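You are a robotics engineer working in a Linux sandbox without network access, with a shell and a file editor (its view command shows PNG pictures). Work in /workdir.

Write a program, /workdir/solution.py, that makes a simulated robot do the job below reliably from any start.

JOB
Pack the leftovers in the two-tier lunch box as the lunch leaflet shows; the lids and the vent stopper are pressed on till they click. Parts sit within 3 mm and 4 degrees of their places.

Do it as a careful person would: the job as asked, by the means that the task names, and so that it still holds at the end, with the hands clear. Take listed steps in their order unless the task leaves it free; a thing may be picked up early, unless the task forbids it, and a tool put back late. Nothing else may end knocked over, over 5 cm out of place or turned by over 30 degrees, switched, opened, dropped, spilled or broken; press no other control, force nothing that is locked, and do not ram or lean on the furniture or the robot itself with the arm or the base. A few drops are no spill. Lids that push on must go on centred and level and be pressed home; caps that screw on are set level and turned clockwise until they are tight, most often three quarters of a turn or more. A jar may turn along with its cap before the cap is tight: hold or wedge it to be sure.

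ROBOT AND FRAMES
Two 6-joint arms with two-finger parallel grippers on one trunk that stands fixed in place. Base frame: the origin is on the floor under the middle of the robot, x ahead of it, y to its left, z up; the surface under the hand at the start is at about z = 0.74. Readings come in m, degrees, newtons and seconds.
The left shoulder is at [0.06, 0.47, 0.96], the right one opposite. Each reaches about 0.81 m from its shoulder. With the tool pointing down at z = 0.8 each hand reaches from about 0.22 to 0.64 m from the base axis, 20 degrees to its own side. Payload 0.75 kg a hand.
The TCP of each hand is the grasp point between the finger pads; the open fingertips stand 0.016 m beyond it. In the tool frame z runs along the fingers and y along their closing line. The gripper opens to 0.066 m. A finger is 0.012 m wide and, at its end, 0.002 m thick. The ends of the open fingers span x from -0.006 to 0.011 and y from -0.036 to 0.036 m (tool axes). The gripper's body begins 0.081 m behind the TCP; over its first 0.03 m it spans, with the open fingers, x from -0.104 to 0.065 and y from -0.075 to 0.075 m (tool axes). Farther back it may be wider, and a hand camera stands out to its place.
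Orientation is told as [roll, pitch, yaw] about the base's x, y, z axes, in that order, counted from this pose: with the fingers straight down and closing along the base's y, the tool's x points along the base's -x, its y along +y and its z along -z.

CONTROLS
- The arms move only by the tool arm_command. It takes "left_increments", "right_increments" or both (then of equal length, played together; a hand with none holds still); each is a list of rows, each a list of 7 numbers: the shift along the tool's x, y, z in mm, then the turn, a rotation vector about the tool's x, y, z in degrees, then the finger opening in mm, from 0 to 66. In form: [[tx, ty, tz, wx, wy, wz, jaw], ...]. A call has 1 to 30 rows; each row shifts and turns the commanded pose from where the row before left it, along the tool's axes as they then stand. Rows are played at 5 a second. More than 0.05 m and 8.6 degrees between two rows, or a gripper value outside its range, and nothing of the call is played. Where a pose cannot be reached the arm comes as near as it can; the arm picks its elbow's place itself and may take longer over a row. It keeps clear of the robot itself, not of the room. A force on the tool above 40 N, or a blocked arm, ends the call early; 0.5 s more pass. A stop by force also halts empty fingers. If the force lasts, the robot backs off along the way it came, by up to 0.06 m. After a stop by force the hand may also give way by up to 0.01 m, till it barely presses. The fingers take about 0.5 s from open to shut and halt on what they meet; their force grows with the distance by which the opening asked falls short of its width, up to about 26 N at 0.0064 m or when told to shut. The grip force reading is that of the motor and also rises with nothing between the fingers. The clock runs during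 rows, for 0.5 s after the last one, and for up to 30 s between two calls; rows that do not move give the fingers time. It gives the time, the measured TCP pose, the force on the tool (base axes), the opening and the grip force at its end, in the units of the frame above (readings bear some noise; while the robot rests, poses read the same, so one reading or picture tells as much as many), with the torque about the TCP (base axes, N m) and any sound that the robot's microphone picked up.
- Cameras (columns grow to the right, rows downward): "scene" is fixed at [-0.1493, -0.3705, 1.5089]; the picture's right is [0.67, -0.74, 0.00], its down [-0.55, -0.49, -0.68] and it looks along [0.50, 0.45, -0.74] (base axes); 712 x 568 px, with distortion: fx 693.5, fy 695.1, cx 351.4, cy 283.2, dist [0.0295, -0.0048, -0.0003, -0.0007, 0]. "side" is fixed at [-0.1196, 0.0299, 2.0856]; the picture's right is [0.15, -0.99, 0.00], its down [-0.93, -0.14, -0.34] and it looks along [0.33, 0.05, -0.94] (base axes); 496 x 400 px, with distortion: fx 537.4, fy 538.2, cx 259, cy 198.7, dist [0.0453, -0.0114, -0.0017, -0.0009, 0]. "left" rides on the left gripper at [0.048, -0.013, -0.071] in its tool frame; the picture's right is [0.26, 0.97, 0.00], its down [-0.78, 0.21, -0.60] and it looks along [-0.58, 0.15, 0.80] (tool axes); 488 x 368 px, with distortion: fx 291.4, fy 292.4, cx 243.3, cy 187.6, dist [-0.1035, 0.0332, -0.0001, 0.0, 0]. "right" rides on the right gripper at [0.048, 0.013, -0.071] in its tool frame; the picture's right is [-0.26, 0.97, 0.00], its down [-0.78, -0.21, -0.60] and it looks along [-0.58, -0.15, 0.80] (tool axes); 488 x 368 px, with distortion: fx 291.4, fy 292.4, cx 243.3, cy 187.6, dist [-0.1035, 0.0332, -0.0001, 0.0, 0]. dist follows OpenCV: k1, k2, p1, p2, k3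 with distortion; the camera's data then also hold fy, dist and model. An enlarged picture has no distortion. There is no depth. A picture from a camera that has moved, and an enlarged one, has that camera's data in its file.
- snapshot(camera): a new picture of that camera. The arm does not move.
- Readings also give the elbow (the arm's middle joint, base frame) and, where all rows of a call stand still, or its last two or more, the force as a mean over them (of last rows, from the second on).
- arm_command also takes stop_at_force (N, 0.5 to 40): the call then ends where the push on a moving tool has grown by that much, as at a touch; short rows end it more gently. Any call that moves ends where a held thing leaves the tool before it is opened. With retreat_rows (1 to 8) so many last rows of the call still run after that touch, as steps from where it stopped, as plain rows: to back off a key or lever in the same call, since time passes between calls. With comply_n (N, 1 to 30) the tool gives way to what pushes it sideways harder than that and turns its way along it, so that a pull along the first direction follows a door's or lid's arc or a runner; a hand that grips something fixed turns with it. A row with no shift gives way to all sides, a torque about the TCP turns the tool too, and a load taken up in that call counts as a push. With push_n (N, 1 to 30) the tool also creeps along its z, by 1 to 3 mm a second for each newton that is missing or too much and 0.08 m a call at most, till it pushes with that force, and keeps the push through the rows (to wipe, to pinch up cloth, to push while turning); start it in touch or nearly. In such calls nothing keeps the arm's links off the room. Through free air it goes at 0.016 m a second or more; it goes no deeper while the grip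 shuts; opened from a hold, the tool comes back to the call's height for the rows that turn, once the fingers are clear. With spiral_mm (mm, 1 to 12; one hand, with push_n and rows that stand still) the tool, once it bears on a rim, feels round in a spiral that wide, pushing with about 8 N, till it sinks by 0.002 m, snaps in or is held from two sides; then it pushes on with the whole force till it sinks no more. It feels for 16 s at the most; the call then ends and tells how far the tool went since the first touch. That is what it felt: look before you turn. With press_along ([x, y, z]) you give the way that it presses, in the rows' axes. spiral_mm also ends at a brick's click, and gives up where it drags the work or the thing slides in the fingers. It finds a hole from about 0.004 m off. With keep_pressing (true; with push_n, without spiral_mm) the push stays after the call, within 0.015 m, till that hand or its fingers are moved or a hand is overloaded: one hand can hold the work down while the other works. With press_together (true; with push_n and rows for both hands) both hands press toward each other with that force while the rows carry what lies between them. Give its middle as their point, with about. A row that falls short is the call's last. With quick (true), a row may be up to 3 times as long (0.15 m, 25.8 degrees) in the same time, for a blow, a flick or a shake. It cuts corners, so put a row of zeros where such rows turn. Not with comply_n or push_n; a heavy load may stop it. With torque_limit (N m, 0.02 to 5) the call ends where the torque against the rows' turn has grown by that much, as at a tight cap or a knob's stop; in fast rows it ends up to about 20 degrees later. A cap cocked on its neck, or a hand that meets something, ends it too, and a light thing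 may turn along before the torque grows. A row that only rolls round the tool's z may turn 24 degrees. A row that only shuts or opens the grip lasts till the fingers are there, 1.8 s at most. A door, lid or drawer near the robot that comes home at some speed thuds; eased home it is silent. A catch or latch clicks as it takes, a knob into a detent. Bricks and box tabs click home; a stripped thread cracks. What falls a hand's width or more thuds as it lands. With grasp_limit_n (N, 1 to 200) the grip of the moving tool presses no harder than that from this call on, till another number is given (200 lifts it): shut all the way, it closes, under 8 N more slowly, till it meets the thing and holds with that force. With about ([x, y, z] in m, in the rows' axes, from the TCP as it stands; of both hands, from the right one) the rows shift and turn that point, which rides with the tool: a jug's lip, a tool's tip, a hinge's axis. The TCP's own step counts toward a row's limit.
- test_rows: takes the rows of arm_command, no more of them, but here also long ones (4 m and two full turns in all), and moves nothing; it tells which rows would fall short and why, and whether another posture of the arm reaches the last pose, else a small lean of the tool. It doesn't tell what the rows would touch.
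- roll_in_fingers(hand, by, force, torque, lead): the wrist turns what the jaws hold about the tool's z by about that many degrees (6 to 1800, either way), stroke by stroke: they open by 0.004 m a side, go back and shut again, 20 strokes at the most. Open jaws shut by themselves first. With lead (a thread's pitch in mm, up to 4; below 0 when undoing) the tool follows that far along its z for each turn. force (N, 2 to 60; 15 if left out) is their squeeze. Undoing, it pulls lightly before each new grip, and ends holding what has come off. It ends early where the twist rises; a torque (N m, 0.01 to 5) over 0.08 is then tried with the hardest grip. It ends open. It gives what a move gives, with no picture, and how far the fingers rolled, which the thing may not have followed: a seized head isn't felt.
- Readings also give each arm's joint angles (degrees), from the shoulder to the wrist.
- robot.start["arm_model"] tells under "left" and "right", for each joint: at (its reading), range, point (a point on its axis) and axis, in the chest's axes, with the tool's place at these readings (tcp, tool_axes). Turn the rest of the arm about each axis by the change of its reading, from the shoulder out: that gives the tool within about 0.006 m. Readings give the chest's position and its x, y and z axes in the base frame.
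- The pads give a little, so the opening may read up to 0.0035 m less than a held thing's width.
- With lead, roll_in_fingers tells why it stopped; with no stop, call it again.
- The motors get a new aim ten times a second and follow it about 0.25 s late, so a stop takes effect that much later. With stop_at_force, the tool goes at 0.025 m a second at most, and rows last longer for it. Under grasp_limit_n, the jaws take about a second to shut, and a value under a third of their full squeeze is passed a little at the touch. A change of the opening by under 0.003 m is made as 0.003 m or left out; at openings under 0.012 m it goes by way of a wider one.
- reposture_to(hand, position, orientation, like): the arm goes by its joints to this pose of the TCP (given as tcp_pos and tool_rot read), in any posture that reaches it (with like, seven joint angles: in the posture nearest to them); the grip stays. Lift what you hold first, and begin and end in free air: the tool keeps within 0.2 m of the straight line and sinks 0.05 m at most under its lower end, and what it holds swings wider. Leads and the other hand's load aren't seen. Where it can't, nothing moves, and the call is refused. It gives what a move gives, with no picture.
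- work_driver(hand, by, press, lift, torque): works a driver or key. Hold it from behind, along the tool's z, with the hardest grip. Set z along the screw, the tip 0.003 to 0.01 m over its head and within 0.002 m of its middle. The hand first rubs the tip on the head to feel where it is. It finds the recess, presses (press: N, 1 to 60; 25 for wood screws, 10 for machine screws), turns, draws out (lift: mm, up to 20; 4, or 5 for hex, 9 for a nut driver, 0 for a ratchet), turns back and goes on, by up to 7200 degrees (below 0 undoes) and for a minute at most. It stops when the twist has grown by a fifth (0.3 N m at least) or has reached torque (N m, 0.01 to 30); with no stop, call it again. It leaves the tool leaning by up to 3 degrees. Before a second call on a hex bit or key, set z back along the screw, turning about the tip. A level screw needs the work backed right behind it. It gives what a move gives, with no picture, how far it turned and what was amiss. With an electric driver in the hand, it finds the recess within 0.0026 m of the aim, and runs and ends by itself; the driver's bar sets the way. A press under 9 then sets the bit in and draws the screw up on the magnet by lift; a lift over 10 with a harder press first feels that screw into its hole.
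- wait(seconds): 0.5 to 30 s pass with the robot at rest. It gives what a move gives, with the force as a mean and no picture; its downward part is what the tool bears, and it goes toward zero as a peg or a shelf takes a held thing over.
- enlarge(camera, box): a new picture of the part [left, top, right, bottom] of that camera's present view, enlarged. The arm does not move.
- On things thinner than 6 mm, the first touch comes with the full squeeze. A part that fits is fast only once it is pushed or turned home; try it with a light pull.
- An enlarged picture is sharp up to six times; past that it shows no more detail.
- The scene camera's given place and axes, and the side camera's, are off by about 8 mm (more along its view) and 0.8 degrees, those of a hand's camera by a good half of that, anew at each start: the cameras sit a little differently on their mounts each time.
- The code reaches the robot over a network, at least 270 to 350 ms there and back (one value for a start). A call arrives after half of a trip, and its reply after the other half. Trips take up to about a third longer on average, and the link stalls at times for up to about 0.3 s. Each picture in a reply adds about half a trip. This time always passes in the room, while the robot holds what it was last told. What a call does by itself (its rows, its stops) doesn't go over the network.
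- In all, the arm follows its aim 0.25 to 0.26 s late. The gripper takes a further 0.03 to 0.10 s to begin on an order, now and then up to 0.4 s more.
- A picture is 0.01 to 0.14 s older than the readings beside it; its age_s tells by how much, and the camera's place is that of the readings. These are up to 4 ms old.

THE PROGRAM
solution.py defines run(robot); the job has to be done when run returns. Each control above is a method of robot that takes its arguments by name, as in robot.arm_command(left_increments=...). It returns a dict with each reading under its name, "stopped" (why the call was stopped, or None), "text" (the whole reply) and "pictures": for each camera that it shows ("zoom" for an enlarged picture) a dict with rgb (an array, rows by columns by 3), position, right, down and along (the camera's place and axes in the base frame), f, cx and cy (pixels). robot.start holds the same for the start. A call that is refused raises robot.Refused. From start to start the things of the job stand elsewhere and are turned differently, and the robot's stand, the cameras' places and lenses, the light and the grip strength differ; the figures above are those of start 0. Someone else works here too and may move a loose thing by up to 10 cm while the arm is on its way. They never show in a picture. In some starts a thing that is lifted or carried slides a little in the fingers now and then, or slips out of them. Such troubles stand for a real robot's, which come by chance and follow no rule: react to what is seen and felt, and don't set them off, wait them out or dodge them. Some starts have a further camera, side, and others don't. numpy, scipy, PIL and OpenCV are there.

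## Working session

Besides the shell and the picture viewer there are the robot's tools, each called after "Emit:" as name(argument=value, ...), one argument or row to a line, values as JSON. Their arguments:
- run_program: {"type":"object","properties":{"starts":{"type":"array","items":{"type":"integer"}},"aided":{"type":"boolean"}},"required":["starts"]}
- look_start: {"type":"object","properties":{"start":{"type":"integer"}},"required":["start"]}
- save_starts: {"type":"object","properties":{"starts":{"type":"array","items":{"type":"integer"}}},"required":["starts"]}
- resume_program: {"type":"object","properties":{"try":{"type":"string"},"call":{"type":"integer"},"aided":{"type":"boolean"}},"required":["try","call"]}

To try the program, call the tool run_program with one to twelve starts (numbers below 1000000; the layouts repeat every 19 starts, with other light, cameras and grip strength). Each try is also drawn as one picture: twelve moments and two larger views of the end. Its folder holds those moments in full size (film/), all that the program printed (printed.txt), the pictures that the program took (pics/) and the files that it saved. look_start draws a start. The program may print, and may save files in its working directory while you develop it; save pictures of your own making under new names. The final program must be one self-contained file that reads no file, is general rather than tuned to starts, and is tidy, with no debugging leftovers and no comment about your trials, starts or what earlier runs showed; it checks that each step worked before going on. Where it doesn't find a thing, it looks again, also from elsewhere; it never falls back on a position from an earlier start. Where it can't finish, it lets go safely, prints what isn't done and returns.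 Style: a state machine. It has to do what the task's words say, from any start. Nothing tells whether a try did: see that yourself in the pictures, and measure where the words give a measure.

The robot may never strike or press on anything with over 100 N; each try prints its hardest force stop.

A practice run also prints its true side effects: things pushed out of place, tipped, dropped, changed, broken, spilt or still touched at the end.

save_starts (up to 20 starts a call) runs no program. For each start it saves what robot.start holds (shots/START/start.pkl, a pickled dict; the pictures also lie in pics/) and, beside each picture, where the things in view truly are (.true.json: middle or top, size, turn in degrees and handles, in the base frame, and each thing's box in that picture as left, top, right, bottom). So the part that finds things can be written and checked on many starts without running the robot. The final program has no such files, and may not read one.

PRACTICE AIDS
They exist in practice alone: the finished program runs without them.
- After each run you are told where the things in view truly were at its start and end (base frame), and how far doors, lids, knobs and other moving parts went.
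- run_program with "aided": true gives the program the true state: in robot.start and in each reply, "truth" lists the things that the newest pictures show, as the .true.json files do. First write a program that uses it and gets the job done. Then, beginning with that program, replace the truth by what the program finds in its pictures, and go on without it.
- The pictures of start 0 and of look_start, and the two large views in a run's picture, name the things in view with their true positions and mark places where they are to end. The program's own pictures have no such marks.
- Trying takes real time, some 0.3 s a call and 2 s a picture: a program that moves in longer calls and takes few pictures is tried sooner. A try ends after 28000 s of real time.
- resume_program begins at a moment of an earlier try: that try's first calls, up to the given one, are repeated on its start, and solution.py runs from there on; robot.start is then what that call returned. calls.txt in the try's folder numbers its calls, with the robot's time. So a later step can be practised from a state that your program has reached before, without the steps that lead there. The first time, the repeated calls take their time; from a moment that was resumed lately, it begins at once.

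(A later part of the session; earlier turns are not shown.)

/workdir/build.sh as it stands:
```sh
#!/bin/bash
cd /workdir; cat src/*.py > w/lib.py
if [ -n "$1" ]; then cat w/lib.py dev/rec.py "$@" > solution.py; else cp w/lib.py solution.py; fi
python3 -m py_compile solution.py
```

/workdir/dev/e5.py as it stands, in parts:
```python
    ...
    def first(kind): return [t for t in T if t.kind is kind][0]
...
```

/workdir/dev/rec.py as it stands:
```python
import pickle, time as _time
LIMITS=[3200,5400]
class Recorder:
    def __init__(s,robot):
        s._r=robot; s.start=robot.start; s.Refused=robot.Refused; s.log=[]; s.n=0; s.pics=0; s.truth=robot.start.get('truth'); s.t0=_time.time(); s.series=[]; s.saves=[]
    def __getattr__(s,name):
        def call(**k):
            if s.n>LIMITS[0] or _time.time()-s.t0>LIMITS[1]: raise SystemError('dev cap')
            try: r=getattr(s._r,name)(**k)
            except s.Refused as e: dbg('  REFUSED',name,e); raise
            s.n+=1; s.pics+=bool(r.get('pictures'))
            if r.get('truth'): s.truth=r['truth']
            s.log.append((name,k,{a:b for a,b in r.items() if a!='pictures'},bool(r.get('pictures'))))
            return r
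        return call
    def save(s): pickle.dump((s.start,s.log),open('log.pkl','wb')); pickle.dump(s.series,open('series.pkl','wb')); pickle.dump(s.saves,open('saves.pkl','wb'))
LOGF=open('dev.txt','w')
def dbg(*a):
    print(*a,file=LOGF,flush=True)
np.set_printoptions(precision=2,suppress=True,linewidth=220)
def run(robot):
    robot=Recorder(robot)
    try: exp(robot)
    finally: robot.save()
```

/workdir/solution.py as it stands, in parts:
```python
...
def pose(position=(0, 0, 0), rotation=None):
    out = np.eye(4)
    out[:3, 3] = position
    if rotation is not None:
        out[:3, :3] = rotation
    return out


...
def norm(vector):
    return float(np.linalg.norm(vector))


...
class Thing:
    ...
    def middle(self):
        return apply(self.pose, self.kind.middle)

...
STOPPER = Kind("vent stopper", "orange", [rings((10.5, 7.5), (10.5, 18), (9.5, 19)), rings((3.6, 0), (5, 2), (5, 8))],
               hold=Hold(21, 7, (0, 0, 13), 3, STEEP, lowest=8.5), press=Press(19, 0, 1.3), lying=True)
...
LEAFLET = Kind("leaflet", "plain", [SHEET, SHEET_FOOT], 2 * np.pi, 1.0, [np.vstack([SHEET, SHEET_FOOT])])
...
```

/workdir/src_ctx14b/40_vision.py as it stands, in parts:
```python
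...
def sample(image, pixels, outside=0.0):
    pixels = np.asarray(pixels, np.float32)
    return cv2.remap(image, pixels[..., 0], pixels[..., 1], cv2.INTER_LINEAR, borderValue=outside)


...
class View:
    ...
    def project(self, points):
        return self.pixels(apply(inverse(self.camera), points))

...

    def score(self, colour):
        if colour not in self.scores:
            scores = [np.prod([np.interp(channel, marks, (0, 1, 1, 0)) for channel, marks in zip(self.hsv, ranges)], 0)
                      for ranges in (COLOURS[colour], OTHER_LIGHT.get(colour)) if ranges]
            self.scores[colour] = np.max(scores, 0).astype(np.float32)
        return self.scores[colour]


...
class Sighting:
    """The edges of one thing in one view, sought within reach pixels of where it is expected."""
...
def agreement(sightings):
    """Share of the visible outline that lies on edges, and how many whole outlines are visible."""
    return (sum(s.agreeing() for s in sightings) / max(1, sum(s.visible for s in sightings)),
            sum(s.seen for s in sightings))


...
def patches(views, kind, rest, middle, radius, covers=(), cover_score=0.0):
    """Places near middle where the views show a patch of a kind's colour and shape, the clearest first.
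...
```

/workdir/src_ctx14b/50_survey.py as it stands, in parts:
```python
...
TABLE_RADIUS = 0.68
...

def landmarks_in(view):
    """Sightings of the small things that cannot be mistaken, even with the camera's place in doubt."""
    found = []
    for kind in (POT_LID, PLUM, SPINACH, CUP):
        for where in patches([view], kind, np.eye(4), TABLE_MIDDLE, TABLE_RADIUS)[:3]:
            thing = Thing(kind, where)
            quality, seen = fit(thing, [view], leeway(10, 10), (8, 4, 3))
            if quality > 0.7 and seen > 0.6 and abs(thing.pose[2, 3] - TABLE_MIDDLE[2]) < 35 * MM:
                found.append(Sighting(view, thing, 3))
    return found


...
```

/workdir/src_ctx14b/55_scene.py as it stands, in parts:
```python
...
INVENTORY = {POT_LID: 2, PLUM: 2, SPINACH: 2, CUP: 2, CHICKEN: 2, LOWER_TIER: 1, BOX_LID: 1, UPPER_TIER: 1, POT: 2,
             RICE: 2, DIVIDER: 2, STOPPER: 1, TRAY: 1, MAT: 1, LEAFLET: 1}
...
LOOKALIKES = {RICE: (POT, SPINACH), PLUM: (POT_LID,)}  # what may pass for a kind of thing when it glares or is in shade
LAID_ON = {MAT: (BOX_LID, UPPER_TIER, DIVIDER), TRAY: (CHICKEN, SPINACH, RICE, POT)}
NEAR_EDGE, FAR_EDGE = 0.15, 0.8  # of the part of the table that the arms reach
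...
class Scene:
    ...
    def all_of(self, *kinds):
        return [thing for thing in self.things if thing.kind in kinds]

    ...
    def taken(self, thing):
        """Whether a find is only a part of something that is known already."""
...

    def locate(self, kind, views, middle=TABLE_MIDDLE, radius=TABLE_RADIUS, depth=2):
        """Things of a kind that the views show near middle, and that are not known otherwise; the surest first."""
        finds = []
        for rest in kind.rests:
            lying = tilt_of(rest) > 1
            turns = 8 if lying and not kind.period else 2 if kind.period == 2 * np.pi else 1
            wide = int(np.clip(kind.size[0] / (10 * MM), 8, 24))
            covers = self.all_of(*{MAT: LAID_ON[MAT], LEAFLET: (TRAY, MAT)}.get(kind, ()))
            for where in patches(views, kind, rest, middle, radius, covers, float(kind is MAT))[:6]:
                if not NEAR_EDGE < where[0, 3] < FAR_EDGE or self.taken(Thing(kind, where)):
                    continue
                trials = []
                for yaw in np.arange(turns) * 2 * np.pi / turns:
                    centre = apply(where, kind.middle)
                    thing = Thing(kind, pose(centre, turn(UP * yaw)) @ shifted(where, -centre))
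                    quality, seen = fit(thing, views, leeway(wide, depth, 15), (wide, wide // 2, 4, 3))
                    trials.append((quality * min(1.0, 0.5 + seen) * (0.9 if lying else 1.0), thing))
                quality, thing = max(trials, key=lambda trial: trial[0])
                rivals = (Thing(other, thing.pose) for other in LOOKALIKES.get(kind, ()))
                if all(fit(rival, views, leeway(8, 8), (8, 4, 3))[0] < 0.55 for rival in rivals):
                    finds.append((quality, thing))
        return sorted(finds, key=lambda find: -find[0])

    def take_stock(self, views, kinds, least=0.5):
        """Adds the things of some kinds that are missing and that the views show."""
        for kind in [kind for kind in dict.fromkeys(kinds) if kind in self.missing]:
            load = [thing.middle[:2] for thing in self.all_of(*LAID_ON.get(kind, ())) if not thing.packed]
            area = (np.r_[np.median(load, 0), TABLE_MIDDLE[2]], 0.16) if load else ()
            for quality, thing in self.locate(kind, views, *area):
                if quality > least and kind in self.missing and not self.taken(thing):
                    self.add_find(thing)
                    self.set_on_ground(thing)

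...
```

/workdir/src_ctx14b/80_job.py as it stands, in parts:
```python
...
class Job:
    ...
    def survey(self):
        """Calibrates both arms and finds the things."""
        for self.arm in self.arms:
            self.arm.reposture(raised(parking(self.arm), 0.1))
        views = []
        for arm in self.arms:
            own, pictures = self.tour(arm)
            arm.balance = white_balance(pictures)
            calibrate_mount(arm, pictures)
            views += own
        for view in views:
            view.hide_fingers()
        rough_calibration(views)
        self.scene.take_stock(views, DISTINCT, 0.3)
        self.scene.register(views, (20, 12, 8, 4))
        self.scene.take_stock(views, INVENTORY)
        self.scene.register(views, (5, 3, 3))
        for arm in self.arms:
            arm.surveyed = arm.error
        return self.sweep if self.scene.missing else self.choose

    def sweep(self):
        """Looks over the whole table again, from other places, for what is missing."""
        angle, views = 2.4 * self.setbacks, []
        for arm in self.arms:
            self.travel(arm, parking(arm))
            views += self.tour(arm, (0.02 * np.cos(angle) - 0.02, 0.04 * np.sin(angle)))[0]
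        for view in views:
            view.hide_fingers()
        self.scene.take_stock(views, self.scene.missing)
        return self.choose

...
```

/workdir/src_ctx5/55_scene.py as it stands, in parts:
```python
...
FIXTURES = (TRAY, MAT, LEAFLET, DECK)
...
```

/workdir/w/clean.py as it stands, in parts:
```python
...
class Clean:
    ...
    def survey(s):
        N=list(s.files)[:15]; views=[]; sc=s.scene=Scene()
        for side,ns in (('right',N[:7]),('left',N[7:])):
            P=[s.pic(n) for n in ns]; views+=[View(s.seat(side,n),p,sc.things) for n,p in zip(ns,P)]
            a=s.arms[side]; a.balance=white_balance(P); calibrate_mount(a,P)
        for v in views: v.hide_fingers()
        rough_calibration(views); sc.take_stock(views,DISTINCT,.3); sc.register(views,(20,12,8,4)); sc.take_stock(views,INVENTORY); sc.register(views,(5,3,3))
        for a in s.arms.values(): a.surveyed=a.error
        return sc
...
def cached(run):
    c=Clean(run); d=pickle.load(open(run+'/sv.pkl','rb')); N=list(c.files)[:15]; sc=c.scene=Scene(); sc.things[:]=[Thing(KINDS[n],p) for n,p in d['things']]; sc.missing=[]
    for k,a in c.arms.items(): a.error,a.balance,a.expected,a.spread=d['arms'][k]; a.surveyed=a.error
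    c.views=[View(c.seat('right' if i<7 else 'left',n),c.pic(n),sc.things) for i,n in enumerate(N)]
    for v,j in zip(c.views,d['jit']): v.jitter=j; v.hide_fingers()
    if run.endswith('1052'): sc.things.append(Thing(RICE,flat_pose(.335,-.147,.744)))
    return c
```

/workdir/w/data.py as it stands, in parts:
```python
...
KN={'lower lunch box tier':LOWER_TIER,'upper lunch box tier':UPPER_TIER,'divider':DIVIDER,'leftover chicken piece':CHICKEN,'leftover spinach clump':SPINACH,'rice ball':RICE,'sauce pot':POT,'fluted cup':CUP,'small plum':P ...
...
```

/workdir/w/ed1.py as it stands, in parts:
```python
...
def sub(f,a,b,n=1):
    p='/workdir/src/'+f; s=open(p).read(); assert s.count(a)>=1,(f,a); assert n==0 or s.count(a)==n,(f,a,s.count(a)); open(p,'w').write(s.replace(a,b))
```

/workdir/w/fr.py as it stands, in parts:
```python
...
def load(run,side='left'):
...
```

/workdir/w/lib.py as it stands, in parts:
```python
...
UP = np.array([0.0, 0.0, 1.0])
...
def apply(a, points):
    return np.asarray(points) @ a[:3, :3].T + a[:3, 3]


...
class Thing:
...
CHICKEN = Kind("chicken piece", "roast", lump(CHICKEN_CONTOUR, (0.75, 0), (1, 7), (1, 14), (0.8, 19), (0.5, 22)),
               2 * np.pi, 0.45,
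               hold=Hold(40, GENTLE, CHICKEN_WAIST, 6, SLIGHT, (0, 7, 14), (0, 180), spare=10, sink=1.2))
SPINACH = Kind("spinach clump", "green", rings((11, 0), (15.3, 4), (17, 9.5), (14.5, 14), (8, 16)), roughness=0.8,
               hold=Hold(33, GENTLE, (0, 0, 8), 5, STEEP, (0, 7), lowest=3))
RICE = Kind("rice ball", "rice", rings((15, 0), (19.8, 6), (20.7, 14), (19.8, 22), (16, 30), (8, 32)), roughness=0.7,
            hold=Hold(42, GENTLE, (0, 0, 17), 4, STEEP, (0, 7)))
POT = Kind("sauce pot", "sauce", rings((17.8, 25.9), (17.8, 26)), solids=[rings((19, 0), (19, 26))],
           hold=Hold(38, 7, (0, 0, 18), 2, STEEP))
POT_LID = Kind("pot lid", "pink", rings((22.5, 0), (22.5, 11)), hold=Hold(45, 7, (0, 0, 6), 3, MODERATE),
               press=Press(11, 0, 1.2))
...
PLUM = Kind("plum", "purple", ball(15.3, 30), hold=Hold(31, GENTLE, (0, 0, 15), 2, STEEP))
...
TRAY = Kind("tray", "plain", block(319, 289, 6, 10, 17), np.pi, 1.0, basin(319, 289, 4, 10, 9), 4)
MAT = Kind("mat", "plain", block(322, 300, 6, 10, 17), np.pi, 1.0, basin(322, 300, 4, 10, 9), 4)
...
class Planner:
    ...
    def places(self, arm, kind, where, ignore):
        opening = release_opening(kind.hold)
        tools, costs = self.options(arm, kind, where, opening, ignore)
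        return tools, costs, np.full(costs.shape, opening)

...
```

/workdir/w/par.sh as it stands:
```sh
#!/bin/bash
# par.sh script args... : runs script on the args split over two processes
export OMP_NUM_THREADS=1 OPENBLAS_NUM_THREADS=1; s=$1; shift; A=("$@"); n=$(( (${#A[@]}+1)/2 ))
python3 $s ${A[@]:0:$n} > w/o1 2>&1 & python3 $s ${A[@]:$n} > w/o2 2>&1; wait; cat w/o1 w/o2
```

```bash
cd /workdir/w && cat > ed2.py <<'E'
from ed1 import sub
f='55_scene.py'
sub(f,"TRAY: (CHICKEN, SPINACH, RICE, POT)}","TRAY: (CHICKEN, SPINACH, POT_LID, PLUM)}")
sub(f,"""            for where in patches(views, kind, rest, middle, radius, covers, float(kind is MAT))[:6]:
                if not NEAR_EDGE < where[0, 3] < FAR_EDGE or self.taken(Thing(kind, where)):
                    continue
""","""            places = [where for where in patches(views, kind, rest, middle, radius, covers, float(kind is MAT))
                      if NEAR_EDGE < where[0, 3] < FAR_EDGE]
            for where in places[:count]:
                if self.taken(Thing(kind, where)):
                    continue
""")
sub(f,"radius=TABLE_RADIUS, depth=2):","radius=TABLE_RADIUS, depth=2, count=6):")
sub(f,"def take_stock(self, views, kinds, least=0.5):","def take_stock(self, views, kinds, least=0.5, count=6):")
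sub(f,"self.locate(kind, views, *area):","self.locate(kind, views, *area, count=count):")
sub('80_job.py',"self.scene.take_stock(views, self.scene.missing)","self.scene.take_stock(views, self.scene.missing, 0.5 - 0.02 * self.setbacks, 20)")
sub('80_job.py',"""        self.scene.take_stock(views, INVENTORY)
""","""        self.scene.take_stock(views, [TRAY])
        for tray, arm in product(self.scene.all_of(TRAY), self.arms):
            balance_on(tray, arm, [view for view in views if view.arm is arm])
        self.scene.take_stock(views, INVENTORY)
""")
sub('50_survey.py','''def landmarks_in(view):''','''def balance_on(tray, arm, views):
    """Sets a camera's white balance anew, so that the tray is grey where it neither glares nor lies in deep shade."""
    floor, shades = apply(tray.pose, 0.9 * TRAY.footprint + TRAY.floor * UP), []
    for view in views:
        pixels = view.project(floor)[None]
        shades.append(sample(view.rgb, pixels)[sample(view.hidden, pixels, 1.0) < 0.1])
        view.forget_colours()
    shades = np.vstack(shades)
    shades = shades[(shades.min(1) > 0.58) & (shades.max(1) < 0.9)]
    if len(shades) > 40:
        arm.balance = np.median(shades[:, 1:2] / shades, 0)


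def landmarks_in(view):''')
sub('40_vision.py','''    def score(self, colour):''','''    def forget_colours(self):
        vars(self).pop("hsv", None)
        self.scores.clear()

    def score(self, colour):''')
E
python3 ed2.py && cd .. && ./build.sh && cat > w/t108.py <<'E'
from clean import *
np.set_printoptions(precision=3,linewidth=200)
def Q(c,side):
    V=[v for v in c.views if v.arm.side==side]; out={}
    for t in c.scene.things:
        if t.kind in FIXTURES: continue
        S=[Sighting(v,t,3) for v in V]; q,seen=agreement(S)
        if seen>.5: out.setdefault(t.kind.name[:7],[]).append(q)
    return {k:np.mean(v) for k,v in out.items()}
for run in sys.argv[1:]:
    c=cached(run); tray=c.scene.all_of(TRAY)[0]
    for side,a in c.arms.items():
        q0=Q(c,side); b0=-np.log(a.balance)[[0,2]]*1e3
        balance_on(tray,a,[v for v in c.views if v.arm is a]); q1=Q(c,side); b1=-np.log(a.balance)[[0,2]]*1e3
        print(run[-4:],side[0],b0.round(),b1.round(),a.balance.dtype,' '.join('%s %.2f>%.2f'%(k,q0[k],q1[k]) for k in q0 if abs(q0[k]-q1[k])>.025 or k.startswith('rice')))
E
w/par.sh w/t108.py runs/039_start10{52,46,47,48,49,50,51,53,54,55} runs/038_start1010 runs/038_start1029
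```

```text
1052 r [ 21. -21.] [ 39. -76.] float32 rice ba 0.52>0.88
1052 l [-129.   21.] [-118.    9.] float32 upper t 0.97>0.93 rice ba 0.86>0.88
1046 r [-27.  -9.] [-25. -12.] float32 rice ba 0.90>0.91
1046 l [-15. -33.] [ -6. -45.] float32 rice ba 0.72>0.76
1047 r [-21.  -3.] [-17.  -1.] float32 rice ba 0.90>0.89
1047 l [ 9. -9.] [ 29. -23.] float32 rice ba 0.77>0.85
1048 r [ 51. -99.] [  50. -100.] float32 rice ba 0.89>0.89
1048 l [  63. -105.] [  67. -106.] float32 rice ba 0.76>0.76
1049 r [-15.   3.] [-17.   2.] float32 rice ba 0.93>0.93
1049 l [ 21. -69.] [ -0. -17.] float32 upper t 0.78>0.83 rice ba 0.74>0.88
1050 r [  9. -21.] [ 13. -26.] float32 rice ba 0.94>0.94
1050 l [ 33. -21.] [ 37. -25.] float32 rice ba 0.87>0.87
1051 r [-39.   9.] [-40.   6.] float32 rice ba 0.93>0.93
1051 l [-21. -15.] [-17. -17.] float32 rice ba 0.99>0.98
1053 r [21. -9.] [ 26. -15.] float32 rice ba 0.93>0.94
1053 l [ 45. -81.] [ 37. -44.] float32 rice ba 0.77>0.68
1054 r [-63.  27.] [-64.  27.] float32 rice ba 0.91>0.91
1054 l [ 15. -51.] [-1. -4.] float32 upper t 0.95>0.92 rice ba 0.86>0.87 divider 0.87>0.90
1055 r [39.  3.] [41.  2.] float32 rice ba 0.94>0.94
1055 l [21.  9.] [21. 11.] float32 rice ba 0.96>0.96
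1010 r [  9. -33.] [ 11. -37.] float32 rice ba 0.91>0.92
1010 l [ 15. -51.] [ 21. -59.] float32 rice ba 0.71>0.75
1029 r [  9. -15.] [ 12. -19.] float32 rice ba 0.95>0.95
1029 l [-27.  15.] [-20.  18.] float32 rice ba 0.92>0.85
```

```bash
cd /workdir/w && cat > ed2.py <<'E'
from ed1 import sub
sub('80_job.py',"self.scene.take_stock(views, self.scene.missing, 0.5 - 0.02 * self.setbacks, 20)","self.scene.take_stock(views, self.scene.missing, count=20)")
sub('55_scene.py','''"""Things of a kind that the views show near middle, and that are not known otherwise; the surest first."""''','''"""Things of a kind that the views show near middle, and that are not known otherwise; the surest first.

        Only the count clearest patches of its colour are examined.
        """''')
E
python3 ed2.py && cd .. && ./build.sh && sed -i 's/sc.register(views,(20,12,8,4)); sc.take_stock(views,INVENTORY)/sc.register(views,(20,12,8,4)); sc.take_stock(views,[TRAY]); [balance_on(t,a,[v for v in views if v.arm is a]) for t in sc.all_of(TRAY) for a in s.arms.values()]; sc.take_stock(views,INVENTORY)/' w/clean.py && cat > w/t109.py <<'E'
from clean import *
for run in sys.argv[1:]:
    n=run.split('start')[1]; c=Clean(run); sc=c.survey()
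    d=json.load(open('shots/%s/pics/000_side.true.json'%n)) if os.path.exists('shots/%s/pics/000_side.true.json'%n) else []
    d=d if isinstance(d,list) else d['things']
    err=[1e3*min([norm(t.middle[:2]-u['centre'][:2]) for t in sc.all_of(KN[u['name']])] or [9]) for u in d if u['name'] in KN]
    print(run,'missing',[k.name for k in sc.missing],'max err %.0f'%max(err or [0]),[(t.kind.name,np.round(t.pose[:2,3]*1e3).tolist()) for t in sc.all_of(TRAY,MAT,LEAFLET,STOPPER)])
E
time w/par.sh w/t109.py runs/039_start10{52,46,47,48,49,50,51,53,54,55}; awk 'length>120' solution.py | wc -l
python3 - <<'E'
import cv2,numpy as np
T=[]
for n in (1046,1047,1048,1049,1050,1051,1053,1054,1055):
    import glob
    F=sorted(glob.glob('/workdir/runs/039_start%d/film/*'%n))
    if n==1046: print([f.split('/')[-1] for f in F]); print([cv2.imread(f).shape for f in F if f.endswith('png') or f.endswith('jpg')])
E
```

```text
runs/039_start1052 missing [] max err 9 [('tray', [400.0, -43.0]), ('vent stopper', [284.0, -147.0]), ('mat', [405.0, 502.0]), ('leaflet', [595.0, 279.0])]
runs/039_start1046 missing [] max err 4 [('tray', [339.0, -185.0]), ('vent stopper', [223.0, -290.0]), ('mat', [351.0, 356.0]), ('leaflet', [560.0, 109.0])]
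runs/039_start1047 missing [] max err 6 [('tray', [342.0, -189.0]), ('vent stopper', [227.0, -295.0]), ('mat', [343.0, 355.0]), ('leaflet', [560.0, 81.0])]
runs/039_start1048 missing [] max err 3 [('tray', [400.0, -138.0]), ('vent stopper', [356.0, -304.0]), ('mat', [400.0, 407.0]), ('leaflet', [592.0, 203.0])]
runs/039_start1049 missing [] max err 4 [('tray', [345.0, -188.0]), ('vent stopper', [307.0, -382.0]), ('mat', [346.0, 358.0]), ('leaflet', [560.0, 67.0])]
runs/039_start1050 missing [] max err 8 [('tray', [355.0, -140.0]), ('vent stopper', [241.0, -245.0]), ('mat', [353.0, 404.0]), ('leaflet', [537.0, 110.0])]
runs/039_start1051 missing [] max err 6 [('tray', [343.0, -140.0]), ('vent stopper', [235.0, -263.0]), ('mat', [343.0, 405.0]), ('leaflet', [555.0, 181.0])]
runs/039_start1053 missing [] max err 5 [('tray', [389.0, -145.0]), ('vent stopper', [275.0, -252.0]), ('mat', [403.0, 408.0]), ('leaflet', [601.0, 67.0])]
runs/039_start1054 missing [] max err 8 [('tray', [340.0, -189.0]), ('vent stopper', [218.0, -287.0]), ('mat', [344.0, 357.0]), ('leaflet', [565.0, 99.0])]
runs/039_start1055 missing [] max err 13 [('tray', [380.0, -143.0]), ('vent stopper', [266.0, -249.0]), ('mat', [402.0, 400.0]), ('leaflet', [601.0, 129.0])]
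0
['00_0s.png', '01_62s.png', '02_127s.png', '03_214s.png', '04_340s.png', '05_532s.png', '06_733s.png', '07_1007s.png', '08_1244s.png', '09_1532s.png', '10_1800s.png', '11_2190s.png']
[(400, 640, 3), (400, 640, 3), (400, 640, 3), (400, 640, 3), (400, 640, 3), (400, 640, 3), (400, 640, 3), (400, 640, 3), (400, 640, 3), (400, 640, 3), (400, 640, 3), (400, 640, 3)]
real	2m11.482s
user	4m13.660s
sys	0m2.950s
```

```bash
cd /workdir && cat > w/ends.py <<'E'
import cv2,numpy as np,glob,sys
T=[]
for run in sys.argv[1:]:
    F=sorted(glob.glob(run+'/film/*'))[-1]
    P=sorted(glob.glob(run+'/pics/*_zoom.png'),key=lambda f:int(f.split('/')[-1].split('_')[0]))
    a=cv2.imread(F)[60:340,130:450]; b=cv2.resize(cv2.imread(P[-1]),(371,280),interpolation=cv2.INTER_AREA)
    t=np.hstack([a,b]); cv2.putText(t,run[-4:],(4,18),0,.6,(0,0,255),2); T.append(t)
if len(T)%2: T.append(T[0]*0)
cv2.imwrite('w/m1.png',np.vstack([np.hstack(T[i:i+2]) for i in range(0,len(T),2)]))
E
python3 w/ends.py runs/039_start10{46,47,48,49,50,51,53,54,55}; head -3 runs/039_start1054/calls.txt; for n in 46 47 48 49 50 51 53 54 55; do grep -c enlarge runs/039_start10$n/calls.txt; done
```

```text
1 1.9 s reposture_to
2 3.9 s reposture_to
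3 6.9 s arm_command
239
256
260
268
260
242
312
279
263
```

View /workdir/w/m1.png

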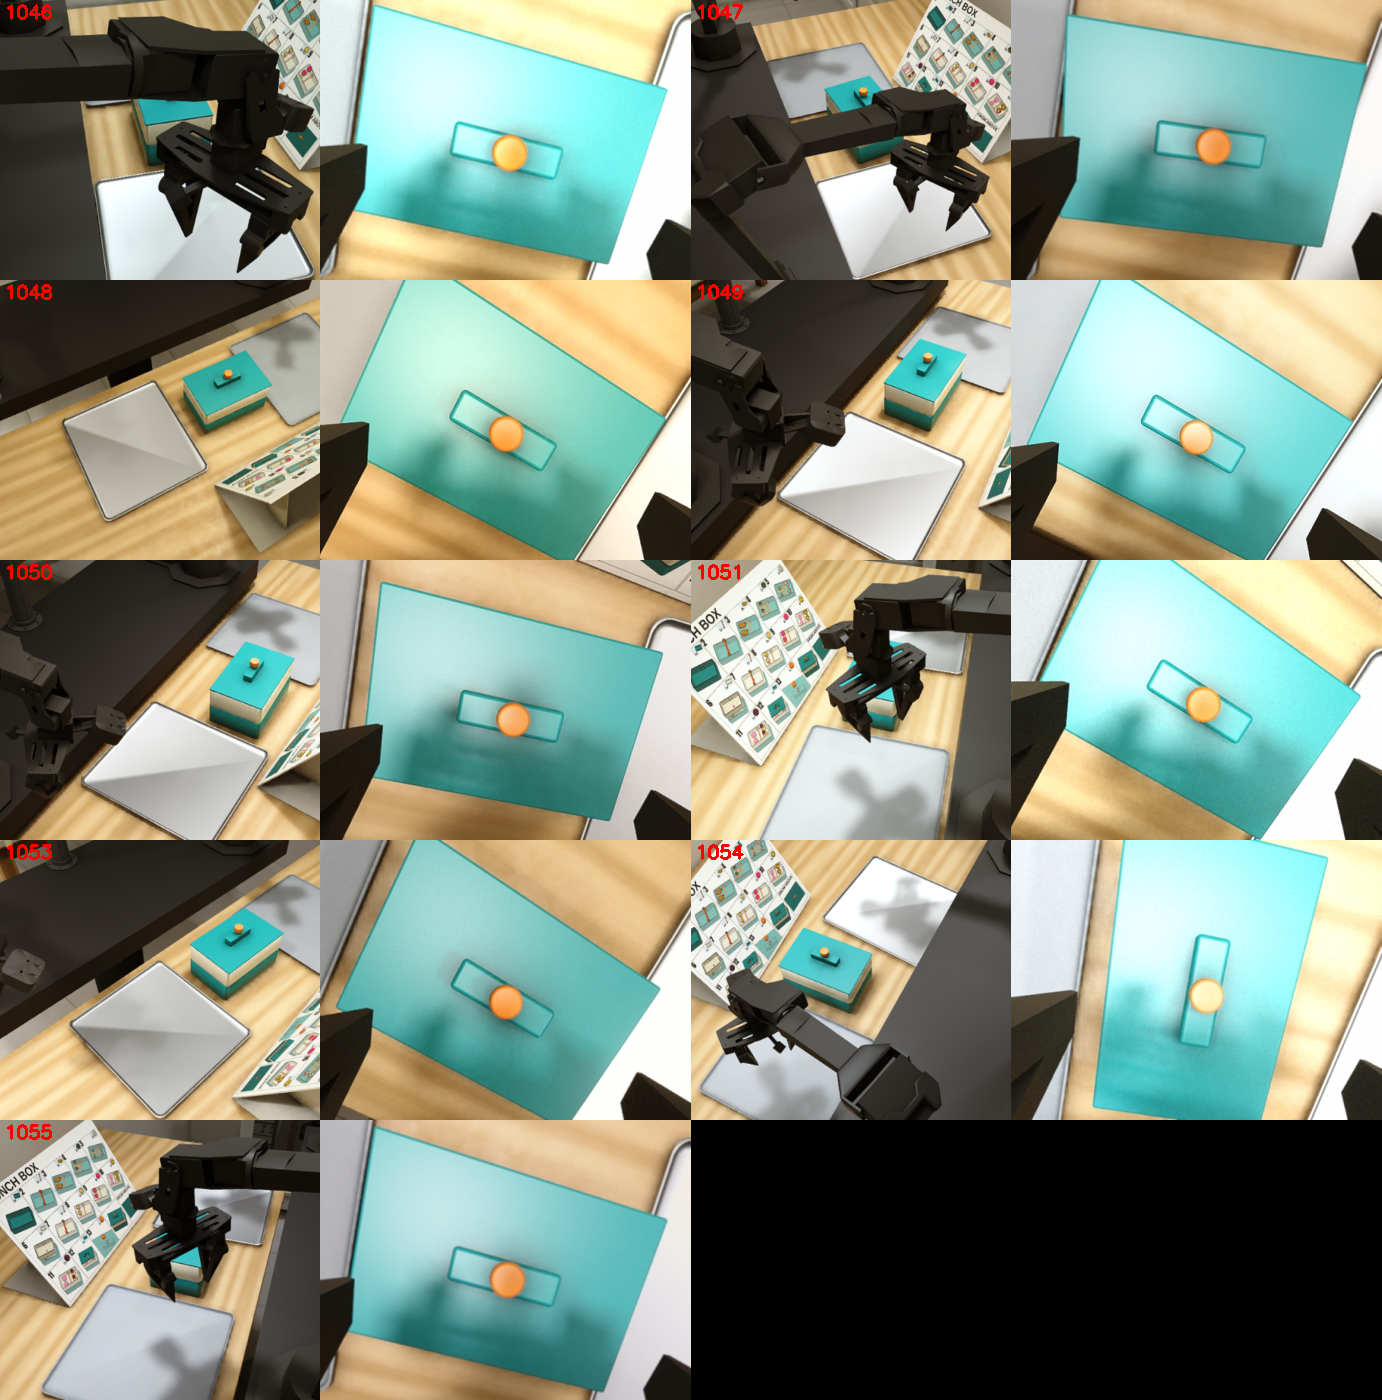

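```bash
cd /workdir && ./build.sh && cp -r src src_ctx15a && tail -3 solution.py
```

```text
def run(robot):
    Job(robot).run()
```

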